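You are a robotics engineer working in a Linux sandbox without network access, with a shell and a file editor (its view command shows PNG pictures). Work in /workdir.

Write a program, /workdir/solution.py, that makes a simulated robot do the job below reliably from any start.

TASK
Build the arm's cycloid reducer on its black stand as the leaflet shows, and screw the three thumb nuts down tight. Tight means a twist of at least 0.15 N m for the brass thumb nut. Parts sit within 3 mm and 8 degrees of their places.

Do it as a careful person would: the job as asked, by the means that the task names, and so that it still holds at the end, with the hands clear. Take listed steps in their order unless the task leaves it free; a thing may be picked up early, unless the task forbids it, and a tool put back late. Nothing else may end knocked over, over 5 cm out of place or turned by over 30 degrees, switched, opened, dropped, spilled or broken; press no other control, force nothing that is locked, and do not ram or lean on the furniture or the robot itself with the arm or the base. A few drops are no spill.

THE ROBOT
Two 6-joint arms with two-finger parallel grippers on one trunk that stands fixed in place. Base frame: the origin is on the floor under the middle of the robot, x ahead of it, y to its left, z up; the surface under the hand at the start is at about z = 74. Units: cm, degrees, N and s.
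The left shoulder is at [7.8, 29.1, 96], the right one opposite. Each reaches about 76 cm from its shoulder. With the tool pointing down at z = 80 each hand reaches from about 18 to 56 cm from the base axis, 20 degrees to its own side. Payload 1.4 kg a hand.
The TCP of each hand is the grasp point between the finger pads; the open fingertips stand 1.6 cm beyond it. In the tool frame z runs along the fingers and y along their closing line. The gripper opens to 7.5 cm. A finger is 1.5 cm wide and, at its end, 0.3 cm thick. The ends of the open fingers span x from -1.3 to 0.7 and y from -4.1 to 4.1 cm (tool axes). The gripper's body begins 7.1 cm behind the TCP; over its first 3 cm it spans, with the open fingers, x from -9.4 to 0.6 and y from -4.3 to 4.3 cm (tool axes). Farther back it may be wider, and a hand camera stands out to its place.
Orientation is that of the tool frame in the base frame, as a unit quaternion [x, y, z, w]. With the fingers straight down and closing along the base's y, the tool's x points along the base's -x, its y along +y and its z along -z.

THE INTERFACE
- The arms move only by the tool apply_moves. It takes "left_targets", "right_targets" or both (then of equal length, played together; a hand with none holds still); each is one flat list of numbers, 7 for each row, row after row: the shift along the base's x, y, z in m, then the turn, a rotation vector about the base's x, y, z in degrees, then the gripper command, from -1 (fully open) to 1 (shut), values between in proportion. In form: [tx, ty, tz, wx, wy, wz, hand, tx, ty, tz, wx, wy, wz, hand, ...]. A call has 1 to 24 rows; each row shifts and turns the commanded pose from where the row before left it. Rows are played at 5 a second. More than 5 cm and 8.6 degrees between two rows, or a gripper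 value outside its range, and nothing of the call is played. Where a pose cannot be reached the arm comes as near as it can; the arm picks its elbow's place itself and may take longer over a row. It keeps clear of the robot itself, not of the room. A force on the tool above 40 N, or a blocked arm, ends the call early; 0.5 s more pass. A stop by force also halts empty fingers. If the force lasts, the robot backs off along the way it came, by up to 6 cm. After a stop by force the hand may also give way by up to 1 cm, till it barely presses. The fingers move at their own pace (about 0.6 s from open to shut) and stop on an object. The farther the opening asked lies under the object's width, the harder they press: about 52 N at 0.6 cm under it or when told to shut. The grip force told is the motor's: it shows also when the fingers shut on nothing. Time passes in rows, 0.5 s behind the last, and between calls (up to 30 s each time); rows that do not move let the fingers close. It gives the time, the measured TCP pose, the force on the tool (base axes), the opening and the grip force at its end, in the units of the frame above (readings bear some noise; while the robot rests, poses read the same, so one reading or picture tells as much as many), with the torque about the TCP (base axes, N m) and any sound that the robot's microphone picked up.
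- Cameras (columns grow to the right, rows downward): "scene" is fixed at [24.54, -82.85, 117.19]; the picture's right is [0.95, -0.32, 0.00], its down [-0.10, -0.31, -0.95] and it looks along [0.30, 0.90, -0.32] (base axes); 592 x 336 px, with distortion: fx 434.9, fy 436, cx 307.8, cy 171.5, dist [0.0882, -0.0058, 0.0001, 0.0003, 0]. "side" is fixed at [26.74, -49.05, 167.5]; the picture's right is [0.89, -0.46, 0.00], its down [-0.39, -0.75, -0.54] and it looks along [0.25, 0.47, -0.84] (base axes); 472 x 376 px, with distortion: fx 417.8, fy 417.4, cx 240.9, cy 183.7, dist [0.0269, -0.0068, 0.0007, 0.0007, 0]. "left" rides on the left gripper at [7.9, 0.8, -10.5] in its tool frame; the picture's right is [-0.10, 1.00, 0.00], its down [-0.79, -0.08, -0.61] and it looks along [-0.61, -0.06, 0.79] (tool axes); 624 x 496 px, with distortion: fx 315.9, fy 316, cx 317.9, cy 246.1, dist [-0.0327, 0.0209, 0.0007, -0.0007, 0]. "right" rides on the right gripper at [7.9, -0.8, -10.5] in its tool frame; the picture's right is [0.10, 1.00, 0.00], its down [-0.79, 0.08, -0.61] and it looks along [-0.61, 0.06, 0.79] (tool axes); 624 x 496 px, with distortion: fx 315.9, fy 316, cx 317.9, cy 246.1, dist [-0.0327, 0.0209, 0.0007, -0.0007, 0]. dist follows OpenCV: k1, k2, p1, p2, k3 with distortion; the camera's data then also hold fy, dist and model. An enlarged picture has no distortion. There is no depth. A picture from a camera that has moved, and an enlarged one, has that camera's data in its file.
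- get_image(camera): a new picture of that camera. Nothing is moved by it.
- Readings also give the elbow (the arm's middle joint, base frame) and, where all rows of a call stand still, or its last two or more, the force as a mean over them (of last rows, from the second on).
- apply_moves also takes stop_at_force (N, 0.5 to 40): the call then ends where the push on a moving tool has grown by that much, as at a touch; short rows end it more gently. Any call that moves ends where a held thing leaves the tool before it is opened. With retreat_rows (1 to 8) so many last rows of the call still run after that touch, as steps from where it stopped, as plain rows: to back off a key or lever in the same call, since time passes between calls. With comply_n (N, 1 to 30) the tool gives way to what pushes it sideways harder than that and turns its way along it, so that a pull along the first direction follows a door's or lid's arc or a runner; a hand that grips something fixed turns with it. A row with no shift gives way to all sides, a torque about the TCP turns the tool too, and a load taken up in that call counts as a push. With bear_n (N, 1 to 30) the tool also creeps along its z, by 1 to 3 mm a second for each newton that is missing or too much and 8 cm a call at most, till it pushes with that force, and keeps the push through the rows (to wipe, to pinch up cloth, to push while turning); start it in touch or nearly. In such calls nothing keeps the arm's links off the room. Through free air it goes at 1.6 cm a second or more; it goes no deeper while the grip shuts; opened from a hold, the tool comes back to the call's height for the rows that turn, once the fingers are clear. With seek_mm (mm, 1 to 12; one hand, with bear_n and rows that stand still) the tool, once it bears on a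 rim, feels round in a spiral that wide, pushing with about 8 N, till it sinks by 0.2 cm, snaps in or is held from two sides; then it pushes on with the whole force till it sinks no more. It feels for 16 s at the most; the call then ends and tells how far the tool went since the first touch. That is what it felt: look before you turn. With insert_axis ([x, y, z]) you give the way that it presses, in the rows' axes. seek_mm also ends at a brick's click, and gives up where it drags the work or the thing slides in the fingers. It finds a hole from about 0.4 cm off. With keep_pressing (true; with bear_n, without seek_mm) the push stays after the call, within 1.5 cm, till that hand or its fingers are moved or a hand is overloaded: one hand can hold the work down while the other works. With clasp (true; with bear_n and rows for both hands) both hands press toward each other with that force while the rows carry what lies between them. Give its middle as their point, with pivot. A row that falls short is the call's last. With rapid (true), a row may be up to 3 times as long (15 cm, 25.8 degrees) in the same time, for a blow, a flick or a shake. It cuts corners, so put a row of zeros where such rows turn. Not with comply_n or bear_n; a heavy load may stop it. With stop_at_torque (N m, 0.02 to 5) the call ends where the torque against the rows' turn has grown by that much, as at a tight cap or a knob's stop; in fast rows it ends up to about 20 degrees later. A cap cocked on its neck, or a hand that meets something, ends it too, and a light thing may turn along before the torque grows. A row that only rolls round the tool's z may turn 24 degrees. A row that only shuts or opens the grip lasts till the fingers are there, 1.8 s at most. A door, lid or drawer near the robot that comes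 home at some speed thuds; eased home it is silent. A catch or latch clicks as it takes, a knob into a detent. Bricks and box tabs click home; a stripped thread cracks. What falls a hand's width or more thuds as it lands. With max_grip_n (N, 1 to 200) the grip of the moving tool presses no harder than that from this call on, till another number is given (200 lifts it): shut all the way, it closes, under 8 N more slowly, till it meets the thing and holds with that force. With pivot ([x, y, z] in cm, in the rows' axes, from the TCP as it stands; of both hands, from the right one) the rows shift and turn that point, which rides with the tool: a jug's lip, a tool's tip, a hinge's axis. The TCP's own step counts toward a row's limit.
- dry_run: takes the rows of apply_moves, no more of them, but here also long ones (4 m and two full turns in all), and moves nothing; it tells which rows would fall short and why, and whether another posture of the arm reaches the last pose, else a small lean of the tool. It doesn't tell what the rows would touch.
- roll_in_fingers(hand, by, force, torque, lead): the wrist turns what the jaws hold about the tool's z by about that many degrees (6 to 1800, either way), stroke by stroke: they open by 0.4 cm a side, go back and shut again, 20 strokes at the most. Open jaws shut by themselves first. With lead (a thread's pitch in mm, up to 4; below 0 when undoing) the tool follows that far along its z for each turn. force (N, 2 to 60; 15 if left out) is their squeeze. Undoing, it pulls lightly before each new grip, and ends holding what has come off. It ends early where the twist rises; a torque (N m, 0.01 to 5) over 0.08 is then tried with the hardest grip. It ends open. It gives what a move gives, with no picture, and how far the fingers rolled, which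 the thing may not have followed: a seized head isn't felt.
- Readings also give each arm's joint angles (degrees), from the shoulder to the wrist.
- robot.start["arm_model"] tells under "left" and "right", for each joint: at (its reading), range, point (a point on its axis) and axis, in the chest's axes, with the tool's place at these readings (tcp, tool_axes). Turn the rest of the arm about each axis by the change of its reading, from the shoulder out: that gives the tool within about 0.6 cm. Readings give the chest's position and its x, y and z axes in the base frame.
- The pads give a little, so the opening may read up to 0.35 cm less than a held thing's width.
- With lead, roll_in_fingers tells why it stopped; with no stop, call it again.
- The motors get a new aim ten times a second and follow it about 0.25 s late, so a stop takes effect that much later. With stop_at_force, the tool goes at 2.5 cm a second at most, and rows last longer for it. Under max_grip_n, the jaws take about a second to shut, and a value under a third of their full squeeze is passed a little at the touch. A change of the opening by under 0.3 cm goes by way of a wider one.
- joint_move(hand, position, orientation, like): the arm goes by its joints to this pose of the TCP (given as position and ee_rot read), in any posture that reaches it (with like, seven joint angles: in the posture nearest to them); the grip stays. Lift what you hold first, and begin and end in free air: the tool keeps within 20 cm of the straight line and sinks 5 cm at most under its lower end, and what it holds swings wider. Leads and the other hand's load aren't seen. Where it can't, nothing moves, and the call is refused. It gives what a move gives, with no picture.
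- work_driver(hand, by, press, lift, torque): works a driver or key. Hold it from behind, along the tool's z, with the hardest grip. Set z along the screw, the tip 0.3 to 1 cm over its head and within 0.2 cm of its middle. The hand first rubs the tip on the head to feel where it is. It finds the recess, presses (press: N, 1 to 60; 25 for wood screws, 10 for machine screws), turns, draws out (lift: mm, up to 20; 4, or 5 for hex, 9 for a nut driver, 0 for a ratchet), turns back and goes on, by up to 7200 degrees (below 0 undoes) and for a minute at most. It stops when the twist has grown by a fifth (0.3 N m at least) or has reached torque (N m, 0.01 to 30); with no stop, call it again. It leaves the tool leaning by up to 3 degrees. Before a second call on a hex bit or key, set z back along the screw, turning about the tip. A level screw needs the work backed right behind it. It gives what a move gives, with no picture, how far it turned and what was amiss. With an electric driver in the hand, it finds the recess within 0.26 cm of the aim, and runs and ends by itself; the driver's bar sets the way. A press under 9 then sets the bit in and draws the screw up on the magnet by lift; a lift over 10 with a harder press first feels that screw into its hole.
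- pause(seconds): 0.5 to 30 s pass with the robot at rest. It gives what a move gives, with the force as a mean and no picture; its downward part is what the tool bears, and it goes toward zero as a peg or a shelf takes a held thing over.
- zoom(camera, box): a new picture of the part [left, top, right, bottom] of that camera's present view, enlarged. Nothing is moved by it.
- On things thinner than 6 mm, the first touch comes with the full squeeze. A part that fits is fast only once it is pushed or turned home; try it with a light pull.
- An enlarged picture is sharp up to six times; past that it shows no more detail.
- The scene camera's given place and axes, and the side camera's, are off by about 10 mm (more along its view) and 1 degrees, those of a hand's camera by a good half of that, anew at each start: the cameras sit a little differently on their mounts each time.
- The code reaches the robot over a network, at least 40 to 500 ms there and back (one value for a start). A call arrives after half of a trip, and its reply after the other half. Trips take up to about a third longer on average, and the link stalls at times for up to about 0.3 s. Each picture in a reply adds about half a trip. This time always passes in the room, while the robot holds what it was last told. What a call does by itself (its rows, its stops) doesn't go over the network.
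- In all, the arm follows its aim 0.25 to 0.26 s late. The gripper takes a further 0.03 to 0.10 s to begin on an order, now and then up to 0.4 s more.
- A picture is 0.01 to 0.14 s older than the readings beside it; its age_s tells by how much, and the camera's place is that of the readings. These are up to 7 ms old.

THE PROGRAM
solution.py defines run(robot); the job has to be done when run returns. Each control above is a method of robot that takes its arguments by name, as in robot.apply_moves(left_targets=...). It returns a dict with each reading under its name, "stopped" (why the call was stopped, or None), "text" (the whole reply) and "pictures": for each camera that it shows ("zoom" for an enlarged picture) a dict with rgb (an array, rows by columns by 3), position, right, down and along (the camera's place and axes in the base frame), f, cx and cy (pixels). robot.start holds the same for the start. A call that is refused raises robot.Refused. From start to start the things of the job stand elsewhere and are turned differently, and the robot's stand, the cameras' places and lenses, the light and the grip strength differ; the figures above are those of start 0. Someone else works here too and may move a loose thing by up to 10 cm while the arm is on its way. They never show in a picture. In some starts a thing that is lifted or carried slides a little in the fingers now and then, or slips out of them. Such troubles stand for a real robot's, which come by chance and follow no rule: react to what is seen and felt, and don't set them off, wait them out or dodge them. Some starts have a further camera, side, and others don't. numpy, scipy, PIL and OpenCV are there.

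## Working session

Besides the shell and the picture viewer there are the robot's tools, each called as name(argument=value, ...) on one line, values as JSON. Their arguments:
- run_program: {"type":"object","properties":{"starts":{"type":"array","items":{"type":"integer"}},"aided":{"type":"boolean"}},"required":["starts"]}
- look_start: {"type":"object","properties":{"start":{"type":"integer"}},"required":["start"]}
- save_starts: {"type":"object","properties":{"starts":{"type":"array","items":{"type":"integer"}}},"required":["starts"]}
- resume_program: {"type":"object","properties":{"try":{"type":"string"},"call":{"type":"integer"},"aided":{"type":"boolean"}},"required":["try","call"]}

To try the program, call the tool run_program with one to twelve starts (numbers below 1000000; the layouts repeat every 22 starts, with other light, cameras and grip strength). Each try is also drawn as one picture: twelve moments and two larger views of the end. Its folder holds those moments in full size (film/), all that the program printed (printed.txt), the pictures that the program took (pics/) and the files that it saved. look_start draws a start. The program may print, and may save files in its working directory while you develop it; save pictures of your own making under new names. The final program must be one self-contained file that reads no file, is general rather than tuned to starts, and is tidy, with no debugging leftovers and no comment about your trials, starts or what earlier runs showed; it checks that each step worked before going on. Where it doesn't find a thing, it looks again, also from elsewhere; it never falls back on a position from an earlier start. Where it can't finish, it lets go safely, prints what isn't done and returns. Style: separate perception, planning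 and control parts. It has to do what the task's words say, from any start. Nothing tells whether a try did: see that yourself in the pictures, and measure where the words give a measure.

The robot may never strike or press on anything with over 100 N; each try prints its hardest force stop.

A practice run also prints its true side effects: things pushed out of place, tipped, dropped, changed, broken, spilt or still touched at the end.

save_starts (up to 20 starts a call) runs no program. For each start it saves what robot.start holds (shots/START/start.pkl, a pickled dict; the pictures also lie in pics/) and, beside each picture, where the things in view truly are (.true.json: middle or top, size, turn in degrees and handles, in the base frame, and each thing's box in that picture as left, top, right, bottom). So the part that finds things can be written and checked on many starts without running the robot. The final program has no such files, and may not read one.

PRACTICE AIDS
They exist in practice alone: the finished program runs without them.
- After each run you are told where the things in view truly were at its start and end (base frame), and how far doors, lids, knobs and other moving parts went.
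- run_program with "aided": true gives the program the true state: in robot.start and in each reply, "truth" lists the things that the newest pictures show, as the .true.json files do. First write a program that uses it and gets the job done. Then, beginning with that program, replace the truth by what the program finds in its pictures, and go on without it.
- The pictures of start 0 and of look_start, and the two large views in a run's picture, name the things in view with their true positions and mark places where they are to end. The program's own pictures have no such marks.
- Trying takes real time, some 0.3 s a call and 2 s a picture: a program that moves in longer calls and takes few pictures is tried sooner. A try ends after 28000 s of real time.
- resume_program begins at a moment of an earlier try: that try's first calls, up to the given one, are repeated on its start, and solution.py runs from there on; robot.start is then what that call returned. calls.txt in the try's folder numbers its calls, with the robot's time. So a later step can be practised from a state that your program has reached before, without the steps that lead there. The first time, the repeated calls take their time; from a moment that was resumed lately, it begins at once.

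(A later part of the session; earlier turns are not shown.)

```bash
cd /workdir; cat src/36_detect.py
```

```text
class Part:
    """One part, with its pose in the base frame as it was last seen."""
    hemmed_in = False  #dev

    def __init__(self, kind, frame, support=0.0):
        self.kind, self.frame, self.support = kind, frame, support
        self.hemmed_in = False  # so closely that the fingers can only take it by its top

    @property
    def centre(self):
        return carry(self.frame, EZ * self.kind.height / 2)

    @property
    def lying(self):
        return abs(self.frame[2, 2]) < 0.5

    @property
    def foot(self):
        """The point under its centre at the height of its lowest point."""
        cosine = min(abs(self.frame[2, 2]), 1)
        aslant = self.kind.radius * np.sqrt(1 - cosine ** 2) if cosine < 0.995 else 0
        return self.centre - EZ * (cosine * self.kind.height / 2 + aslant)

    @property
    def yaw(self):
        return heading(self.frame[:, 2 if self.lying else 0])

    def settle(self, eye, level):
        """Moves it along the line of sight till it rests on that level."""
        sight = self.centre - eye
        self.frame = shifted(self.frame, sight * (level - self.foot[2]) / sight[2])


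class Chart:
    """A level grid of square cells; its pictures have x along the columns and y along the rows."""

    def __init__(self, low, high, cell):
        self.low, self.cell = np.array(low[:2], float), cell
        self.places = np.stack(np.meshgrid(*(np.arange(a, b, cell) for a, b in zip(self.low, high))), -1)

    def cells(self, points):
        cells = np.round((np.asarray(points)[..., :2] - self.low) / self.cell).astype(int)
        return tuple(cells[..., axis].clip(0, self.places.shape[1 - axis] - 1) for axis in (1, 0))

    def points(self, height):
        return np.dstack([self.places, np.full(self.places.shape[:2], height)])

    def pixels(self, view, height):
        return view.project(self.points(height)).astype(np.float32)

    def annulus(self, inner, outer):
        reach = int(outer / self.cell) + 1
        radii = np.hypot(*np.mgrid[-reach:reach + 1, -reach:reach + 1]) * self.cell
        return ((radii >= inner) & (radii <= outer)).astype(np.uint8)

    def share(self, mask, inner, outer):
        """For each cell, the share of a ring around it that the mask fills."""
        kernel = self.annulus(inner, outer).astype(np.float32)
        return cv2.filter2D(mask.astype(np.float32), -1, kernel / kernel.sum(), borderType=cv2.BORDER_CONSTANT)


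def tones_of(colours):
    """Redness, blueness and lightness on a logarithmic scale."""
    red, green, blue = np.moveaxis(np.log(colours + 8), -1, 0)
    return np.stack([red - green, blue - green, green], -1)


def grey_by_table(colours):
    """Roughly the tone that steel has in a picture, from that of the table, its greenest large surface."""
    tones = tones_of(colours)
    red, blue, _ = tones.T
    greenness = -red - blue - 2 * np.maximum(red - blue, 0)
    low, high = np.percentile(greenness, [75, 92])
    return np.median(tones[(greenness >= low) & (greenness <= high)], 0) + (0.21, -0.01, 0)


def grey_by_pins(view, stand):
    """The tone of steel, from the tops of the stand's pins."""
    return np.median(tones_of(view.colours(view.project(carry(stand, PINS + PIN_TOP * EZ)))), 0)


def colour_masks(colours, grey, valid=True):
    """Sorts pixels by their tone next to that of steel."""
    red, blue, light = np.moveaxis(tones_of(cv2.GaussianBlur(colours, (0, 0), 0.7)) - grey, -1, 0)
    warm = red - blue > 0.2
    masks = {"table": (red < -0.1) & (red > -0.45) & (np.abs(blue - 0.01) < 0.09) & (light > -0.9),
             "warm": warm, "blue": blue > 0.13,
             "white": (np.abs(red) < 0.1) & ~warm & (blue < 0.13) & (light > -0.35),
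             "dark": (red > -0.17) & ~warm & (light < -0.25)}
    return {name: mask & valid for name, mask in masks.items()}


def has_colour(view, part, grey):
    """Whether the side of a part that faces up has its kind's colour."""
    kind, around = part.kind, toward(np.arange(12) * np.pi / 6)
    top = carry(part.frame, np.mean(kind.face) * around + kind.height * EZ)
    colours = view.colours(view.project([part.centre + 0.25 * around if part.lying else top]))
    return colour_masks(colours, grey)[kind.colour].mean() > 0.45


def peaks(score, floor, apart, most):
    """Rows and columns of the highest peaks of a score."""
    score, found = score.astype(np.float32), []
    while len(found) < most and score.max() > floor:
        row, column = np.unravel_index(score.argmax(), score.shape)
        found.append((row, column))
        cv2.circle(score, (int(column), int(row)), int(apart), 0, -1)
    return found


def dark_squares(view, others):
    """Scores and places of what may be the stand: dark patches of its size with the table around them."""
    chart, level = Chart((5, -80), (90, 80), 0.5), TABLE + PLATE_HEIGHT
    colours, valid = view.colours(chart.pixels(view, level)), view.sees(chart.points(level), others)
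    masks = colour_masks(colours, grey_by_table(colours[valid]), valid)
    score = chart.share(masks["dark"], 0, 8.5) * np.sqrt(chart.share(masks["table"], 12, 16).clip(0))
    score -= chart.share(masks["dark"], 11.5, 14) + (length(chart.places) > 72)
    return [(score[cell], np.r_[chart.places[cell], level]) for cell in peaks(score, 0.15, 24, 2)]


def recognise_stand(view, shape, place, others):
    """The stand's pose in a view that has it near the given place, however it is turned."""
    sight = unit(place - view.eye)
    frames = [guess for yaw in np.arange(0, 90, 3) * DEG for nod in np.array([-4, 0, 4]) * DEG
              for guess in at_depths(view, pose(turn(unit(np.cross(sight, EZ)) * nod) @ turn(EZ * yaw), place),
                                     (-3, -1.5, 0, 1.5, 3))]
    spread = leeway(1.5, 0.1, 0.1)
    square = locate(view, shape, frames, 130, spread, others, shrink=3, keep=5).frame
    fits = [refine(view, shape, square @ upright((0, 0, 0), yaw), spread, others) for yaw in np.arange(4) * np.pi / 2]
    note("stand", [f.support for f in fits])  #dev
    return max(fits, key=lambda fit: fit.support)


def sight_stand(view, shape, stand, others):
    """Fits the stand, with what is on it, near where it is expected."""
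    scale = view.focus / length(stand[:3, 3] - view.eye)
    for slack in (0.5, 1.5):
        fit = locate(view, shape, at_depths(view, stand, np.arange(-slack, slack + 0.1, 0.25)), 1.2 * slack * scale,
                     leeway(slack, 0.3 * DEG, 0.3 * DEG), others, shrink=3)
        if fit.support > 0.35:
            break
    return fit


def fit_part(view, kind, frame, slack, others=(), tilt=1 * DEG, depth=None):
    """Fits a part that lies within slack of the pose, however it is turned about its axis."""
    distance = length(frame[:3, 3] - view.eye)
    scale = view.focus / distance
    shrink = int(np.clip(round(scale / 35), 1, 3))
    depth = slack if depth is None else depth
    steps = int(depth * scale * min(kind.radius, 3) / distance / shrink + 0.5)
    offsets = np.linspace(-depth, depth, 2 * steps + 1) if steps else [0]
    yaws = np.arange(-4, 5) * 2 * np.pi / 9 / kind.fold if kind.fold and not kind.marks else [0]
    frames = [guess for yaw in yaws for guess in at_depths(view, frame @ upright((0, 0, 0), yaw), offsets)]
    spread = leeway(max(depth, 0.2), tilt, 5 * DEG if kind.fold else 0)
    fit = locate(view, kind.core, frames, slack * scale, spread, others, shrink, keep=3)
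    if kind.marks and fit.support > 0.25:
        turned = [refine(view, kind.shape, guess, spread, others)
                  for guess in best_turns(view, kind.marks, fit.frame, 2 * np.pi / kind.fold, others)]
        fit.frame = max(turned, key=lambda other: other.support).frame
    return fit


def fit_held(view, part, fingers):
    """Fits a part between the fingers, where it may have slid or tipped."""
    fit = fit_part(view, part.kind, part.frame, 0.6, [fingers], tilt=0.1 * DEG)
    centre, axis = upright(part.centre), fingers[1][:3, 1]
    for angle in np.array([0] if fit.support > 0.5 else [0, -15, 15]) * DEG:
        tipped = centre @ pose(turn(axis * angle)) @ inverse(centre) @ part.frame
        other = fit_part(view, part.kind, tipped, 0.9, [fingers], tilt=5 * DEG)
        fit = other if other.support > fit.support + 0.04 else fit
    return fit


class Patch:
    """What a view shows of a level surface, rectified."""

    def __init__(self, view, centre, others, grey, reach=20):
        self.view, self.level, self.others, self.grey = view, centre[2], others, grey
        self.chart = Chart(centre - reach, centre + reach, 0.07)
        pixels = self.chart.pixels(view, self.level)
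        self.valid = view.shows(pixels)
        colours = view.colours(pixels)
        self.masks = colour_masks(colours, grey, self.valid)
        self.grain = edge_directions(colours) * self.valid[..., None]

    def circles(self, radius):
        """For each cell, how well edges form a circle around it."""
        reach = int(radius / self.chart.cell) + 2
        y, x = np.mgrid[-reach:reach + 1, -reach:reach + 1].astype(np.float32)
        ring = np.clip(1 - np.abs(np.hypot(x, y) - radius / self.chart.cell), 0, 1)
        ring /= ring.sum() * np.maximum(x * x + y * y, 1)
        return sum(cv2.filter2D(self.grain[..., index], -1, ring * pattern)
                   for index, pattern in enumerate((x * x - y * y, 2 * x * y)))

    def standing(self, kind):
        """Poses at which a part of this kind may stand."""
        eye = self.view.eye
        growth = (eye[2] - self.level) / (eye[2] - self.level - kind.height)
        inner, outer = np.array(kind.face) * growth
        rims = {CAM: [outer], DISC: [inner]}.get(kind, [inner, outer])
        colour = self.chart.share(self.masks[kind.colour], inner, outer)
        score = np.mean([self.circles(rim) for rim in rims], 0) * np.clip(colour / 0.6, 0, 1)
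        return [upright(np.r_[eye[:2] + (self.chart.places[cell] - eye[:2]) / growth, self.level])
                for cell in peaks(score, 0.15, outer / self.chart.cell, kind.count + 3)]

    def blobs(self, colour):
        """Middle and heading of each blob of that colour that is as large as a small part."""
        mask = cv2.morphologyEx(self.masks[colour].astype(np.uint8), cv2.MORPH_CLOSE, self.chart.annulus(0, 0.3))
        for contour in cv2.findContours(mask, cv2.RETR_EXTERNAL, cv2.CHAIN_APPROX_SIMPLE)[0]:
            if 0.6 < cv2.contourArea(contour) * self.chart.cell ** 2 < 8:
                middle = cv2.minAreaRect(contour)[0]
                yield np.r_[self.chart.low + np.array(middle) * self.chart.cell, self.level]

    def parts(self):
        """The parts that stand or lie in view."""
        view, others, found = self.view, self.others, []
        for kind in KINDS:
            for frame in self.standing(kind):
                fit = fit_part(view, kind, frame, 0.25, others, depth=0.3)
                found.append(Part(kind, fit.frame, fit.support))
        found = distinct(part for part in found if part.support > 0.4 and has_colour(view, part, self.grey))
        for kind in (ROLLER, SPACER):
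            for middle in self.blobs(kind.colour):
                centre = view.on_level(view.project(middle), self.level + kind.radius)
                if all(length(part.centre - centre) > part.kind.radius + 0.4 or part.support < 0.55 for part in found):
                    fit = fit_lying(view, kind, centre, 0.5, others)
                    lying = Part(kind, fit.frame, fit.support)
                    found += [lying] if has_colour(view, lying, self.grey) else []
        return distinct(part for part in found if part.support > 0.45 and top_shown(view, part, others))


def fit_lying(view, kind, centre, slack, others=(), headings=np.arange(0, 180, 7.5) * DEG):
    """Fits a part that lies on its side."""
    frames = [upright(centre, yaw) @ pose(turn(EY * np.pi / 2), -EX * kind.height / 2) for yaw in headings]
    scale = view.focus / length(centre - view.eye)
    shrink = int(np.clip(round(scale / 35), 1, 3))
    guesses = [guess for frame in frames for guess in at_depths(view, frame, np.linspace(-0.7, 0.7, 3) * slack)]
    return locate(view, kind.core, guesses, slack * scale, leeway(slack, (6 * DEG, DEG), 0), others, shrink, keep=3)


def top_shown(view, part, others):
    rim = part.kind.face[1] * toward(np.arange(8) * np.pi / 4) + EZ * part.kind.height
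    return view.sees(carry(part.frame, rim), others).all()


def distinct(parts):
    """Of parts that would take the same room, keeps the best supported."""
    kept = []
    for part in sorted(parts, key=lambda part: -part.support - 0.08 * min(part.kind.radius, 2.6)):
        if all(length((part.centre - other.centre)[:2]) > 0.8 * (part.kind.width + other.kind.width) / 2
               for other in kept):
            kept.append(part)
    return kept


class Scene:
    """All that is known of the table: the stand, the parts on and around it, and the ground between them."""

    def __init__(self):
        self.stand = None
        self.eccentric = self.disc_yaw = None
        self.fitted, self.loose, self.doubtful = [], [], []
        self.shunned = []  # orientations of the hand in which the present step has failed
        self.chart = Chart((-20, -100), (110, 100), 0.4)
        self.seen, self.searched, self.bare, self.covered = np.zeros((4,) + self.chart.places.shape[:2], bool)
        self.map_ground()

    def assembly(self, without=None):
        """The stand's shape with the parts that are on it; their poses are in the stand's frame."""
        shape = stand_shape()
        for part in self.fitted:
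            if part is not without:
                shape.add(part.kind.shape, part.frame, edges=part.kind not in GEAR)
        return shape

    def set_gear(self, cam_yaw, disc_yaw=None):
        """Notes how the cam and the disc are turned; left to itself, the disc meshes with the pins."""
        self.eccentric = ECCENTRICITY * toward(cam_yaw)
        self.disc_yaw = np.pi - cam_yaw / DISC.fold if disc_yaw is None else disc_yaw
        for part in self.fitted:
            if part.kind in GEAR:
                part.frame = upright(self.eccentric, self.disc_yaw if part.kind is DISC else cam_yaw)

    def seat(self, part):
        self.fitted.append(part)
        self.set_gear(heading(self.eccentric), self.disc_yaw)

    def spare(self, kind):
        return [part for part in self.loose if part.kind is kind]

    def missing(self, kind):
        return kind.count - sum(part.kind is kind for part in self.fitted + self.loose)

    def forget(self, place, radius):
        """Has the table round a place searched anew."""
        self.searched &= length(self.chart.places - place[:2]) > radius
        for part in self.loose:
            if length((part.foot - place)[:2]) < radius:
                part.support = 0.3

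    def over_stand(self, part):
        return np.abs(carry(inverse(self.stand), part.foot)[:2]).max() < 8.2

    def fixtures(self):
        return [(self.assembly(), self.stand), (Shape().block(box_corners(*BEAM)), np.eye(4))]

    def around(self, part):
        """The things that may hide a loose part."""
        return self.fixtures() + [(other.kind.shape, other.frame) for other in self.loose
                                  if other is not part and length(other.foot - part.foot) < 12]

    def take_in(self, patch, parts):
        """Notes the parts in a patch of the table, and where something else covers it."""
        explained = np.zeros(patch.valid.shape, np.uint8)
        outlines = [carry(self.stand, box_corners((-9.5, -9.5, -PLATE_HEIGHT), (9.5, 9.5, 1)))]
        for part in self.loose + parts:
            rim = (part.kind.radius + 0.5) * toward(np.arange(12) * np.pi / 6)
            outlines.append(carry(part.frame, np.vstack([rim, rim + EZ * part.kind.height])))
        for points in outlines:
            shadow = patch.view.on_level(patch.view.project(points), TABLE)[:, :2]
            if patch.view.sees(points, ()).any():
                cells = ((shadow - patch.chart.low) / patch.chart.cell).clip(-3000, 3000)
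                cv2.fillConvexPoly(explained, cv2.convexHull(cells.astype(np.int32)), 1)
        cells = patch.chart.cells(self.chart.places)
        shown = length(patch.chart.places[cells] - self.chart.places) < 0.1
        shown &= patch.view.sees(self.chart.points(TABLE), patch.others)
        self.seen |= shown
        self.searched |= self.chart.share(shown & patch.view.sees(self.chart.points(TABLE + 2.5), ()), 0, 1.6) > 0.97
        bare = shown & (patch.chart.share(patch.masks["table"], 0, 0.3)[cells] > 0.8)
        self.bare |= bare
        self.covered |= shown & ~patch.masks["table"][cells] & (explained[cells] == 0)
        self.map_ground()
        empty = self.chart.share(bare, 0, 2) > 0.98
        tray = self.chart.share(self.ground > TABLE, 1.5, 3) > 0.3
        for part in parts:
            part.settle(patch.view.eye, TABLE + TRAY_HEIGHT * tray[self.chart.cells(part.foot)])
        parts = distinct(parts + [part for part in self.loose + self.doubtful if not empty[self.chart.cells(part.foot)]])
        self.doubtful = [part for part in parts if self.beyond[self.chart.cells(part.foot)]]
        self.loose = [part for part in parts if part not in self.doubtful]

    def map_ground(self):
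        """Sets the ground's height. An island in the bare table is flat like a tray; what lies beyond may be tall."""
        def opened(mask, radius):
            return cv2.morphologyEx(mask.astype(np.uint8), cv2.MORPH_OPEN, self.chart.annulus(0, radius))

        distances = length(self.chart.places) - (50 if self.stand is None else length(self.stand[:2, 3]))
        unknown = ~self.seen & (distances > 15)
        _, labels = cv2.connectedComponents(opened((self.seen & ~self.bare & (distances > 0)) | unknown, 5.5))
        self.beyond = (self.chart.share(labels == labels[-1, -1], 0, 2) > 0.01) & ~self.bare
        covered = opened((self.covered & ~self.bare) | unknown, 0.9)
        depth = cv2.distanceTransform(self.beyond.astype(np.uint8), cv2.DIST_L2, 3) * self.chart.cell
        self.ground = TABLE + np.where(self.beyond & ((covered > 0) | (depth > 5)),
                                       np.minimum(6 + 2 * depth, 28), covered * TRAY_HEIGHT)
```

```bash
cd /workdir; cat src/40_plan.py src/50_arm.py
```

```text
# ======================================================================================
# Planning
# ======================================================================================

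TILTS = np.arange(-32, 69, 2) * DEG
YAWS = np.arange(42) * 2 * np.pi / 42 - np.pi / 2
HAND_AXES = np.array([[hand_axes(yaw, tilt) for yaw in YAWS] for tilt in TILTS])
PINCH = np.array([0, 0, 1.0])
WIDEST = 7.5


class Seat:
    """A place on the stand for a part of one kind; heights are those of the part's underside.

    entry: the height at which the part meets what it has to slip over. release: the height at which
    the fingers let go. slack: how far off its place it may be as it enters.
    """

    def __init__(self, kind, place, yaw, entry, slack, release=None):
        self.kind, self.frame, self.entry, self.slack = kind, upright(place, yaw), entry, slack
        self.height = self.frame[2, 3]
        self.release = self.height if release is None else release

    def at(self, height):
        return shifted(self.frame, EZ * (height - self.height))


def open_seats(scene):
    """The seats that are still empty, in the leaflet's order.

    The rollers begin where they turn the disc into mesh most easily; the studs are taken from the far side.
    """
    eccentric, disc_yaw = scene.eccentric, scene.disc_yaw
    pins = sorted(PINS, key=lambda pin: abs(abs(wrap(heading(pin) - heading(eccentric))) - 62 * DEG))
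    studs = sorted(STUDS, key=lambda stud: -length(carry(scene.stand, stud)))
    seats = [Seat(CAM, eccentric, heading(eccentric), SPIGOT_TOP, 0.1),
             Seat(SMALL_BEARING, eccentric, 0, CAM.height, 0.07),
             Seat(DISC, eccentric, disc_yaw, SMALL_BEARING.height, 0.09, release=0.4),
             *(Seat(ROLLER, pin, 0, PIN_TOP, 0.1, release=0.55) for pin in pins),
             Seat(FLANGE, 0.265 * EZ, disc_yaw, 1.565, 0.11),
             Seat(LARGE_BEARING, 1.4 * EZ, 0, 4.565, 0.12, release=1.6),
             *(Seat(SPACER, stud, 0, STUD_TOP, 0.11) for stud in studs),
             Seat(COVER, SPACER.height * EZ, 0, STUD_TOP, 0.11),
             *(Seat(NUT, stud + THREAD_START * EZ, 0, STUD_TOP, 0.09) for stud in studs)]
    return [seat for seat in seats
            if not any(part.kind is seat.kind and length(part.foot - seat.frame[:3, 3]) < 1 for part in scene.fitted)]


class Obstacles:
    """What the hand has to keep off: upright boxes with rounded corners, on a map of the ground's height."""

    def __init__(self, scene, without=None):
        self.chart, self.ground, self.shunned = scene.chart, scene.ground, scene.shunned
        boxes = [(*BEAM.mean(0)[:2], 0, *(BEAM[1] - BEAM[0])[:2] / 2 - 0.5, 0.5, BEAM[1, 2])]
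        boxes += [(6, y, 0, 0, 0, 6, 100) for y in (30, -30)]
        shape = Shape()
        if scene.stand is not None:
            shape.add(scene.assembly(without), scene.stand, edges=False)
            boxes += [(*scene.stand[:2, 3], heading(scene.stand[:, 0]), half, half, 0.5, top)
                      for half, top in ((7.4, TABLE + PLATE_HEIGHT), (8.6, TABLE + 1))]
        for part in scene.loose:
            if part is not without and part.lying:
                boxes.append((*part.foot[:2], part.yaw, part.kind.height / 2 - 0.3, part.kind.radius - 0.3, 0.3,
                              part.foot[2] + 2 * part.kind.radius))
            elif part is not without:
                shape.add(part.kind.shape, upright(part.foot, part.yaw), edges=False)
        columns = np.unique(shape.tubes[:, [0, 1, 3, 5]], axis=0)
        self.boxes = np.array(boxes + [(x, y, 0, 0, 0, radius, top) for x, y, radius, top in columns])

    def _near(self, points, reach):
        """For each box, the points within reach of it, how far beside it they are and how far above."""
        low, high = points.min(0) - reach, points.max(0) + reach
        for x, y, yaw, half_x, half_y, radius, top in self.boxes:
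            size = np.hypot(half_x, half_y) + radius
            if top > low[2] and low[0] - size < x < high[0] + size and low[1] - size < y < high[1] + size:
                index = np.nonzero(points[:, 2] < top + reach)[0]
                local = np.abs((points[index, :2] - (x, y)) @ turn(EZ * yaw)[:2, :2]) - (half_x, half_y)
                yield index, length(local.clip(0)) + local.max(1).clip(None, 0) - radius, points[index, 2] - top

    def clearance(self, points, ground=True):
        flat = points.reshape(-1, 3)
        free = flat[:, 2] - ground * self.ground[self.chart.cells(flat)]
        for index, beside, above in self._near(flat, 2):
            free[index] = np.minimum(free[index], np.maximum(beside, above))
        return free.reshape(points.shape[:-1])

    def lift(self, points, margin):
        """How far each point has to rise to pass over everything by the margin."""
        flat = points.reshape(-1, 3)
        free = flat[:, 2] - self.ground[self.chart.cells(flat)]
        by_beam = length(flat[:, :2] - flat[:, :2].clip(*BEAM[:, :2])) < 4.5
        free[by_beam] = np.minimum(free, flat[:, 2] - BEAM[1, 2] - 2.5)[by_beam]
        for index, beside, above in self._near(flat, margin):
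            free[index] = np.minimum(free[index], np.where(beside < margin, above, np.inf))
        return np.maximum(margin - free, 0).reshape(points.shape[:-1])


def poses_of(axes, places):
    tools = np.zeros(axes.shape[:-2] + (4, 4))
    tools[..., :3, :3], tools[..., :3, 3], tools[..., 3, 3] = axes, places, 1
    return tools


def swept(tools, points):
    """Points of the tool's frame at each of several poses."""
    return points @ np.swapaxes(tools[..., :3, :3], -1, -2) + tools[..., None, :3, 3]


def grasps(part):
    """The tool poses, by tilt and yaw, that pinch a part where it is.

    A hand that lies flat to reach far takes the part higher up and nearer, to keep its camera off the table.
    """
    kind, axes = part.kind, turn(EZ * part.yaw) @ HAND_AXES
    flat = ((TILTS - 48 * DEG) / (10 * DEG)).clip(0, 1)
    heights = kind.grip_height + flat * min(kind.height - kind.grip_height - 0.7, 1)
    setbacks = flat * min(0.1 * kind.width, 0.4)
    if part.lying:
        heights, setbacks = np.full(len(TILTS), 0.2), 0.25 * kind.height * np.sign(TILTS)
    elif part.hemmed_in:
        heights = np.full(len(TILTS), kind.height - 0.55)
    lowest_tip = (axes[..., 2, :] @ (FINGERTIP - PINCH).T).min(-1, keepdims=True)
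    pinch = part.foot + EZ * (heights[:, None, None] - lowest_tip) - setbacks[:, None, None] * toward(part.yaw + YAWS)
    return poses_of(axes, pinch - axes @ PINCH)


def opening_for(kind, hemmed_in=False):
    return min(kind.width + (1.0 if hemmed_in else 1.6), WIDEST)


def stretch_costs(joints):
    elbow = -joints[..., 2] / DEG
    return 1.5 * (elbow / 30 - 1).clip(0) ** 2 + ((elbow - 50) / 6).clip(0) ** 2


def off_body(points):
    """How far points are from the robot's own body."""
    return np.min([length(points - points.clip(*box)) for box in (BEAM, TRUNK)], 0)


def posture_costs(model, tools, obstacles, gap, watched=PINCH):
    """How awkward each tool pose is, with the camera watching a point of the tool's frame."""
    joints = model.rough_joints(tools)
    room = model.kinematics.room(joints)
    costs, usable = np.full(room.shape, np.inf), room > 3 * DEG
    if usable.any():
        points, berths = hand_points(gap, model.mount)
        skin = swept(tools[usable], points)
        shortfall = (berths - obstacles.clearance(skin)).max(-1).clip(0)
        crowded = (4 - off_body(skin[:, ::3]).min(-1)).clip(0)
        sight_line = np.linspace(watched, model.mount[:3, 3], 24)[2:]
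        blocked = obstacles.clearance(swept(tools[usable], sight_line)).min(-1) < 0.3
        cramped = (1 - room[usable] / (20 * DEG)).clip(0)
        twisted = length(joints[usable][:, 4:] / (60 * DEG, 80 * DEG))
        costs[usable] = (40 * shortfall + 0.5 * crowded ** 2 + 2 * blocked + 3 * cramped ** 2 + twisted ** 2
                         + stretch_costs(joints[usable]))
    for axes in obstacles.shunned:
        costs += 1.5 * np.exp(-((tools[..., :3, :3] - axes) ** 2).sum((-1, -2)) / (25 * DEG) ** 2)
    return costs


def grasp_costs(model, part, obstacles, gap):
    tools = grasps(part)
    costs = posture_costs(model, tools, obstacles, gap) + ((TILTS[:, None] - 14 * DEG) / (35 * DEG)) ** 2
    raised = model.rough_joints(upright(5 * EZ) @ tools)
    costs += np.where(model.kinematics.room(raised) > 3 * DEG, stretch_costs(raised), np.inf)
    if part.lying:
        askew = np.abs(wrap(YAWS, np.pi))
        costs += np.where(askew < 25 * DEG, (askew / (8 * DEG)) ** 2, np.inf)
    elif part.kind is DISC:
        costs[:, np.arange(len(YAWS)) % 3 > 0] = np.inf
    return costs


def pick_costs(models, part, obstacles):
    """For each hand, the costs of the grasps of a loose part; notes whether it is hemmed in."""
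    def costs(hemmed_in):
        part.hemmed_in = hemmed_in
        return {hand: grasp_costs(model, part, obstacles, opening_for(part.kind, hemmed_in)) + 4 * hemmed_in
                for hand, model in models.items()}

    roomy = costs(False)
    tight = costs(True) if np.min(list(roomy.values())) > 7 else roomy
    part.hemmed_in = np.min(list(tight.values())) < np.min(list(roomy.values()))
    return tight if part.hemmed_in else roomy


def seat_costs(model, scene, seat, obstacles):
    """Costs of the grasps at a seat. The flange is held more aslant, so that the camera sees its pins."""
    part = Part(seat.kind, scene.stand @ seat.at(seat.release))
    least, most = DEG * np.array((28, 34) if seat.kind is FLANGE else (4, 26))
    off_tilt = (TILTS - TILTS.clip(least, most))[:, None] / ((5 if seat.kind is FLANGE else 9) * DEG)
    return grasp_costs(model, part, obstacles, seat.kind.width + 0.7) + np.minimum(off_tilt ** 2, 2 * abs(off_tilt))


def carry_costs(first, last, fold):
    """Costs of taking a part with one grasp and leaving it with another, by its turn, the tilt and the first yaw."""
    count = len(YAWS)
    period = count // (fold or count)
    last = np.tile(last.reshape(len(last), -1, period).min(1), count // period)
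    return np.array([first + np.roll(last, -turns, 1) for turns in range(period)])


class Carry:
    """One move of a part: to its seat, to a pose of the tool over a spot where it is set down, or by a push."""

    def __init__(self, cost, part, hand=None, grasp=None, spot=None, push=None):
        self.cost, self.part, self.hand, self.grasp, self.spot, self.push = cost, part, hand, grasp, spot, push


def free_spots(scene, obstacles, kind, bases, count=3):
    """Bare places on the table, handy to arms that stand at the given bases."""
    places = scene.chart.places
    level = np.dstack([places, np.full(places.shape[:2], TABLE + 0.5)])
    free = scene.bare.copy()
    free[free] = obstacles.clearance(level[free]) > 0.2
    room = cv2.distanceTransform(free.astype(np.uint8), cv2.DIST_L2, 5) * scene.chart.cell - kind.radius
    score = 100 + 2 * np.minimum(room, 4.5) - sum(((length(places - base[:2]) - 42) / 7) ** 2 for base in bases)
    return [np.r_[places[cell], TABLE] for cell in peaks(score * (room > 1.5), 1, 4 / scene.chart.cell, count)]


def plan_carry(models, scene, parts, seat):
    """The best next carry that brings one of the parts to the seat or closer to it."""
    everything = Obstacles(scene)
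    placing = {hand: seat_costs(model, scene, seat, everything) for hand, model in models.items()}
    picking = {(part, hand): costs for part in parts
               for hand, costs in pick_costs(models, part, Obstacles(scene, part)).items()}
    options = [Carry(np.inf, parts[0])]
    for part, hand in picking:
        if not part.lying:
            costs = carry_costs(picking[part, hand], placing[hand], part.kind.fold)[0]
            options.append(Carry(costs.min(), part, hand, grasps(part)[np.unravel_index(costs.argmin(), costs.shape)]))
    detour = 3.0
    part = min(picking, key=lambda key: picking[key].min() + 5 * key[0].lying)[0]
    easiest = min(picking[part, hand].min() for hand in models)
    sweep = plan_push(models, scene, part) if easiest > 13 and part.kind is not COVER else options[0]
    if sweep.cost + 8 < easiest:
        note("plan push", part.kind.name, part.foot, easiest, sweep.cost, sweep.hand, sweep.push)  #dev
        return sweep
    if min(option.cost for option in options) > easiest + min(costs.min() for costs in placing.values()) + detour:
        for hands in itertools.product(models, repeat=2):
            if picking[part, hands[0]].min() + placing[hands[1]].min() + detour < min(o.cost for o in options):
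                options += relays(models, scene, part, hands, picking[part, hands[0]] + detour, placing[hands[1]])
    note("plan", seat.kind.name, [(o.hand, o.cost, o.spot is not None) for o in sorted(options, key=lambda o: o.cost)[:3]], [(h, c.min()) for h, c in placing.items()])  #dev
    return min(options, key=lambda option: option.cost)


def relays(models, scene, part, hands, picking, placing):
    """Carries by the first hand to spots from which the second can take the part to its seat.

    A part that lies on its side is stood up on the way by tilting the hand.
    """
    kind, obstacles = part.kind, Obstacles(scene, part)
    for spot in free_spots(scene, obstacles, kind, [models[hand].kinematics.base for hand in hands]):
        standing = Part(kind, upright(spot))
        tools = grasps(standing)
        leaving, taking = (posture_costs(models[hand], tools, obstacles, opening_for(kind)) for hand in hands)
        onward = carry_costs(placing, taking, kind.fold).min((1, 2), keepdims=True)
        for tipping in (-43, -40, 40, 43) if part.lying else (0,):
            tilts = np.arange(len(TILTS)) + tipping
            tipped = np.where(((tilts >= 0) & (tilts < len(TILTS)))[:, None], np.roll(leaving, -tipping, 0), np.inf)
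            costs = carry_costs(picking, tipped, kind.fold) + onward - 0.5 * (abs(tipping) > 40)
            if np.isfinite(costs.min()):
                turns, tilt, yaw = np.unravel_index(costs.argmin(), costs.shape)
                yaws = (yaw + np.arange(turns, len(YAWS), len(costs))) % len(YAWS)
                axes = tools[tilt + tipping, yaws[tipped[tilt, yaws].argmin()], :3, :3]
                yield Carry(costs.min(), part, hands[0], grasps(part)[tilt, yaw], pose(axes, spot))


def plan_push(models, scene, part):
    """How the lower finger of the open, rolled hand best sweeps a part that cannot be pinched to where it can be."""
    kind, obstacles, best = part.kind, Obstacles(scene, part), Carry(np.inf, part)
    radius = max(kind.radius, part.lying * kind.height / 2)
    rim = part.foot + radius * toward(YAWS) + 0.5 * EZ
    waist = part.foot + min(2 * (part.centre - part.foot)[2] - 0.6, 0.85) * EZ
    for swing, side, (hand, model) in itertools.product(sorted(range(-66, 67, 6), key=abs), (1, -1), models.items()):
        yaw = heading(part.foot - model.kinematics.base) + swing * DEG
        way, corner = toward(yaw + side * np.pi / 2), FINGERTIP[0] - side * WIDEST / 2 * EY
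< truncated lines 279-334 >
...es(scene, nut), opening_for(NUT))
        gains = np.where(costs < 6, 4.5 - costs, -1000)
        totals = np.cumsum([np.roll(gains, step, 1) for step in range(24)], 0)
        steps, tilt, first = np.unravel_index(totals.argmax(), totals.shape)
        options.append((totals.max(), hand, upright(-seated.foot) @ grasps(seated)[tilt, first - np.arange(steps + 1)]))
        note("stroke", hand, totals.max(), steps, TILTS[tilt] / DEG)  #dev
    return max(options, key=lambda option: option[0])[1:]


def viewpoint(model, obstacles, target, distance, tilt=5 * DEG, swing=0.0, roll=0.0):
    """Cost and tool pose of a view of the target over the fingers, as near to the wish as the arm allows."""
    ray = unit(np.array([0, (105 - LENS[1][1]) / LENS[0], 1]))
    watched = carry(model.mount, distance * ray)
    tilts, swings = np.arange(-20, 56, 5) * DEG, np.arange(-60, 61, 15) * DEG
    bearing = heading(target - model.kinematics.base)
    axes = np.array([[hand_axes(bearing + s, t, roll) for s in swings] for t in tilts])
    tools = poses_of(axes, target - axes @ watched)
    costs = posture_costs(model, tools, obstacles, WIDEST, watched)
    costs += ((tilts[:, None] - tilt) / (12 * DEG)) ** 2 + ((swings - swing) / (25 * DEG)) ** 2
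    costs += 3 * obstacles.lift(swept(tools, hand_points(WIDEST, model.mount)[0]), 2).max(-1)
    return costs.min(), tools[np.unravel_index(costs.argmin(), costs.shape)]


def route(model, obstacles, start, goal, points):
    """Legs of joint angles (up, across, down) that take points of the tool's frame over all obstacles."""
    path = np.linspace(start, goal, int(np.abs(goal - start).max() / (3 * DEG)) + 2)
    tools = np.array([model.tool(joints) for joints in path])
    lifts = obstacles.lift(swept(tools, points), 1.8).max(1).clip(0, 20)
    lifts = np.minimum(np.maximum.accumulate(np.r_[lifts[1:], 0].clip(lifts)),
                       np.maximum.accumulate(np.r_[0, lifts[:-1]].clip(lifts)[::-1])[::-1])
    raised = np.array([model.joints(shifted(tool, EZ * lift)) for tool, lift in zip(tools, lifts)])
    if model.kinematics.room(raised).min() < DEG:
        offsets = tools[:, :3, 3] - model.kinematics.base
        span = np.hypot(length(offsets[:, :2]) - 2, offsets[:, 2])
        angles = np.arcsin(((offsets[:, 2] + 1.3 * lifts) / span).clip(-1, 1)) - np.arcsin(offsets[:, 2] / span)
        raised = path - np.outer(angles, np.eye(6)[1])
    return [raised[:1]] * int(lifts[0] > 0.3) + [raised[1:]] + [path[-1:]] * int(lifts[-1] > 0)


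def paced(kinematics, waypoints, pace):
    """Joint angles row by row along the waypoints, starting and ending gently."""
    tools = [kinematics.forward(joints) for joints in waypoints]
    steps = np.array([difference(*pair) for pair in zip(tools, tools[1:])])
    rows = np.max([length(steps[:, :3]) / 4, length(steps[:, 3:]) / (6.5 * DEG),
                   np.abs(np.diff(waypoints, axis=0)).max(1) / (10 * DEG)], 0) / pace + 1e-6
    count = int(np.ceil(rows.sum() + 1.2))
    speeds = np.minimum(0.4 * np.minimum(np.arange(count) + 1, count - np.arange(count)) ** 2, 1)
    progress = np.cumsum(speeds) / speeds.sum() * rows.sum()
    return np.array([np.interp(progress, np.r_[0, np.cumsum(rows)], column) for column in np.transpose(waypoints)]).T


# ======================================================================================
# Control
# ======================================================================================

class Arm:
    """Moves one arm. Its joints are soft and stick, so each command leads the joint by its friction."""

    FRICTION = DEG * np.array([0.28, 0.85, 0.6, 0.53, 0.44, 0.38])
    STIFFNESS = 100 * np.array([80, 80, 80, 20, 10, 10])
    WRIST = np.array([0, 0, 0, 1, 1, 1])

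    def __init__(self, robot, hand):
        self.robot, self.hand = robot, hand
        self.model = ArmModel(hand)
        self.kinematics = self.model.kinematics
        self._read(robot.start)
        self.steady()
        self.opening = WIDEST
        self.drift = DEG * np.array([0, 0, 0, 0.15, 0, 0])
        self.load = None
        self.told_mounts = []

    @property
    def tool(self):
        return self.model.tool(self.joints)

    @property
    def held(self):
        """The pose of the part in the fingers."""
        return self.tool @ self.load.frame

    @property
    def holding(self):
        return self.gap > self.opening + 0.25

    @property
    def fingers(self):
        return finger_shape(max(self.gap, self.load.kind.width) if self.load else self.gap), self.tool

    def _read(self, reply):
        self.told = pose(Rotation.from_quat(reply[self.hand + "_ee_rot"]).as_matrix(), reply[self.hand + "_position"])
        self._match(self.kinematics.from_reading(reply[self.hand + "_joint angles"]), self.told, 0.0005)
        self.gap = reply[self.hand + "_finger_gap"]
        self.force = np.array(reply.get(self.hand + "_mean force", reply[self.hand + "_force"]))  #dev
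        self.torque = np.array(reply[self.hand + "_ft_torque"])

    def _match(self, joints, told, doubt):
        """Sharpens coarse joint angles by the tool's pose as the robot tells it."""
        tool = self.kinematics.forward(joints)
        weights = np.repeat([200, 1000], 3)
        miss = weights * np.r_[told[:3, 3] - tool[:3, 3], turn_vector(told @ inverse(tool))]
        jacobian = weights[:, None] * self.kinematics.jacobian(joints, tool[:3, 3])
        self.joints = joints + np.linalg.solve(jacobian.T @ jacobian + np.eye(6) / doubt ** 2, jacobian.T @ miss)

    def _rows(self, commands, openings):
        """The robot's rows for a list of joint commands, rounded as it rounds them."""
        rows = []
        for joints, opening in zip(commands, openings):
            goal = self.kinematics.forward(np.clip(joints, *self.kinematics.limits.T))
            shift, spin = goal[:3, 3] - self.aim[:3, 3], turn_vector(goal @ inverse(self.aim)) / DEG
            count = int(max(length(shift) / 4.95, length(spin) / 8.5)) + 1
            shift, spin = (shift / count).round(2), (spin / count).round(2)
            self.aim = pose(turn(spin * count * DEG) @ self.aim[:3, :3], self.aim[:3, 3] + shift * count)
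            rows += [[*shift / 100, *spin, np.clip(1 - 2 * opening / WIDEST, -1, 1)]] * count
        return np.array(rows)

    def play(self, commands, openings=None):
        openings = np.broadcast_to(self.opening if openings is None else openings, len(commands))
        if not np.isfinite(commands).all():
            raise Setback("a pose is out of reach")
        rows = self._rows(commands, openings)
        for chunk in np.array_split(rows, -(-len(rows) // 24)):
            reply = self.robot.apply_moves(**{self.hand + "_targets": chunk.ravel().tolist()})
            self.opening = (1 - chunk[-1, 6]) * WIDEST / 2
            self._read(reply)
            trouble = reply["stopped"] or next((key for key in reply if "out of reach" in key), None)
            if trouble:
                note("STOPPED", reply["text"])  #dev
                raise Setback(trouble)

    def steady(self):
        """Commands the present pose outright: rows are relative, and a stop leaves it unknown how far they got."""
        self.aim, self.aim_known = self.told, True
        try:
            self._read(self.robot.joint_move(hand=self.hand, position=self.aim[:3, 3].tolist(),
                                             orientation=Rotation.from_matrix(self.aim[:3, :3]).as_quat().tolist()))
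        except self.robot.Refused:
            self.aim_known = False

    def led(self, path):
        """The commands under which the joints follow a path in spite of their friction."""
        lead, commands = np.zeros(6), []
        for before, after in zip([self.joints, *path], path):
            lead = np.clip(lead + (after - before) / (0.06 * DEG), -1, 1)
            commands.append(after + lead * self.FRICTION)
        return np.array(commands)

    def glide(self, legs, opening=None, pace=1.0):
        """Follows legs of joint angles; the fingers take the new opening once they are on their way."""
        if not all(np.isfinite(leg).all() for leg in legs):
            raise Setback("a pose is out of reach")
        path, ends = [self.joints], []
        for leg in legs:
            path += list(paced(self.kinematics, np.vstack([path[-1], leg]), pace))
            ends.append(len(path) - 1)
        openings = np.full(len(path), self.opening if opening is None else opening)
        openings[:ends[0] + 1 if len(legs) > 1 else 0] = self.opening
        self.play(self.led(path[1:] + path[-1:]), openings)
        miss = path[-1] - self.joints  #dev
        note("  glide", self.hand, len(path), "miss", miss / DEG, self.tool[:3, 3] - self.model.tool(path[-1])[:3, 3], "F", self.force)  #dev
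        if self.aim_known and np.abs(self.joints - path[-1]).max() > 7 * DEG:
            raise Setback("the arm did not follow")

    def move(self, tool, pace=0.5):
        """Goes straight to a pose nearby."""
        start = self.tool
        self.glide([np.array([self.model.joints(between(start, tool, share)) for share in (0.25, 0.5, 0.75, 1)])],
                   pace=pace)

    def reach(self, tool):
        """Goes straight to a pose nearby, and again while it is off; tells whether it got there."""
        for _ in range(3):
            miss = tool[:3, 3] - self.tool[:3, 3]
            if abs(miss[2] + 0.05) > 0.12 or length(miss) > 0.25:
                self.move(shifted(tool, 0.1 * EZ * (miss[2] < -1)))
        return length(tool[:3, 3] - self.tool[:3, 3]) < 0.5

    def sweep(self, tools):
        self.glide([np.array([self.model.joints(tool) for tool in tools])], pace=1.25)

    def travel(self, obstacles, tool, opening=None):
        """Goes over the obstacles to a pose in free air."""
        goal = self.model.joints(tool)
        if self.kinematics.room(goal) < 0:
            raise Setback("a pose is out of reach")
        points = np.vstack([hand_points(gap, self.model.mount)[0] for gap in (self.gap, opening or self.gap)])
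        if self.load:
            points = np.vstack([points, carry(self.load.frame, self.load.kind.shape.points[::3])])
        self.glide(route(self.model, obstacles, self.joints, goal, points), opening)
        if not self.aim_known:
            self.steady()

    def wiggle(self, point, shift, yaw):
        """Shifts and turns a point of the hand by a little with the wrist, which a fading shake frees of friction."""
        jacobian = self.model.jacobian(self.joints, point)[:, 3:]
        effect = np.vstack([self.landing(point) @ jacobian[:3], jacobian[5]])
        goal = self.joints + np.r_[0, 0, 0, np.linalg.solve(effect, [*shift, yaw])]
        shakes = np.r_[np.linspace(2, 0.8, 5) * (-1) ** np.arange(5), 0]
        change = goal - self.joints  #dev
        self.play(goal - self.drift + np.outer(shakes, self.WRIST * self.FRICTION))
        self.drift += 0.35 * self.WRIST * (self.joints - goal).clip(-0.3 * DEG, 0.3 * DEG)
        note("  wiggle", change[3:] / DEG, "miss", (goal - self.joints) / DEG, "drift", self.drift / DEG)  #dev

    def landing(self, point):
        """The matrix that takes a point's offset from a target to where it lands when the shoulder sinks."""
        way = self.model.jacobian(self.joints, point)[:3, 1]
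        return np.c_[np.eye(2), -way[:2] / way[2]]

    def sink(self, point, depth):
        """Lowers a point of the hand with the shoulder alone, so that the other joints stay put."""
        angle = -depth / self.model.jacobian(self.joints, point)[2, 1]
        angles = np.linspace(0.7 * self.FRICTION[1], 1.05 * self.FRICTION[1] + angle, 4)
        self.play(self.joints + np.outer(angles, np.eye(6)[1]))

    def strain(self, joints, point, force):
        """How far the commands must lie beyond the joints for a point of the hand to press down."""
        return -force * self.model.jacobian(joints, point)[2] / self.STIFFNESS

    def press(self, point, tool, force, throughout=False):
        """Goes straight to a pose and presses down with that force on what the hand meets there, or on the way."""
        start = self.tool
        shares = np.r_[np.linspace(0, 1, int(length((tool - start)[:3, 3]) / 0.6) + 3)[1:], 1]
        path = np.array([self.model.joints(between(start, tool, share)) for share in shares])
        commands = self.led(path) + np.outer(shares ** (0 if throughout else 4), self.strain(self.joints, point, force))
        self.play(commands)
        note("  press", force, "miss", self.tool[:3, 3] - tool[:3, 3], "F", self.force, "lag", (commands[-1] - self.joints) / DEG)  #dev

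    def jiggle(self, point, force, radius, twist=0.0):
        """Eases off, then presses down while the wrist circles and twists, so that a caught part works itself in."""
        phases = np.arange(15) * 2 * np.pi / 4.6
        swell = np.sin(np.linspace(0.2, np.pi, len(phases))) ** 0.7
        jacobian = self.model.jacobian(self.joints, point)
        effect = np.vstack([jacobian[:2, 3:], jacobian[5, 3:]])
        wishes = np.c_[radius * np.cos(phases), radius * np.sin(phases), twist * np.sin(phases / 2)]
        changes = np.c_[np.zeros((len(phases), 3)), np.linalg.solve(effect, wishes.T * swell).T]
        lead = np.clip(changes / (0.05 * DEG), -1, 1) * self.FRICTION
        push = np.eye(6)[1] * self.FRICTION + self.strain(self.joints, point, force)
        start = self.tool  #dev
        self.play(self.joints + changes + lead + np.outer(np.minimum(np.arange(len(phases)) / 3, 1), push))
        note("  jiggle", force, radius, "went", self.tool[:3, 3] - start[:3, 3], "F", self.force)  #dev

    def grip(self, opening):
        self.play([self.joints] * 3, opening)

    def picture(self, centre, zoom):
        """An enlarged part of the hand camera's view."""
        half = LENS[2] / (2 * np.clip(zoom, 1, 6))
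        centre = np.clip(centre, half, LENS[2] - half)
        picture = self.robot.zoom(camera=self.hand, box=np.r_[centre - half, centre + half].tolist())["pictures"]["zoom"]
        axes = Rotation.from_matrix(np.c_[picture["right"], picture["down"], picture["along"]]).as_matrix()
        told, nominal = pose(axes, picture["position"]), self.kinematics.mount
        self.told_mounts.append(difference(self.kinematics.forward(self.joints) @ nominal, told))
        self._match(self.joints, told @ inverse(nudged(nominal, np.median(self.told_mounts, 0))), 0.003)
        return picture

    def look(self, points, margin=0.0):
        """A view that holds the points and a margin round them."""
        local = carry(inverse(self.model.camera(self.joints)), np.atleast_2d(points))
        pixels = np.vstack([(local[:, :2] + side * margin) / local[:, 2:] for side in (-1, 1)]) * LENS[0] + LENS[1]
        low, high = pixels.min(0).clip(0, LENS[2]), pixels.max(0).clip(0, LENS[2])
        picture = self.picture((low + high) / 2, (LENS[2] / np.maximum(high - low, 1)).min())
        return View(picture, self.model.camera(self.joints))
```

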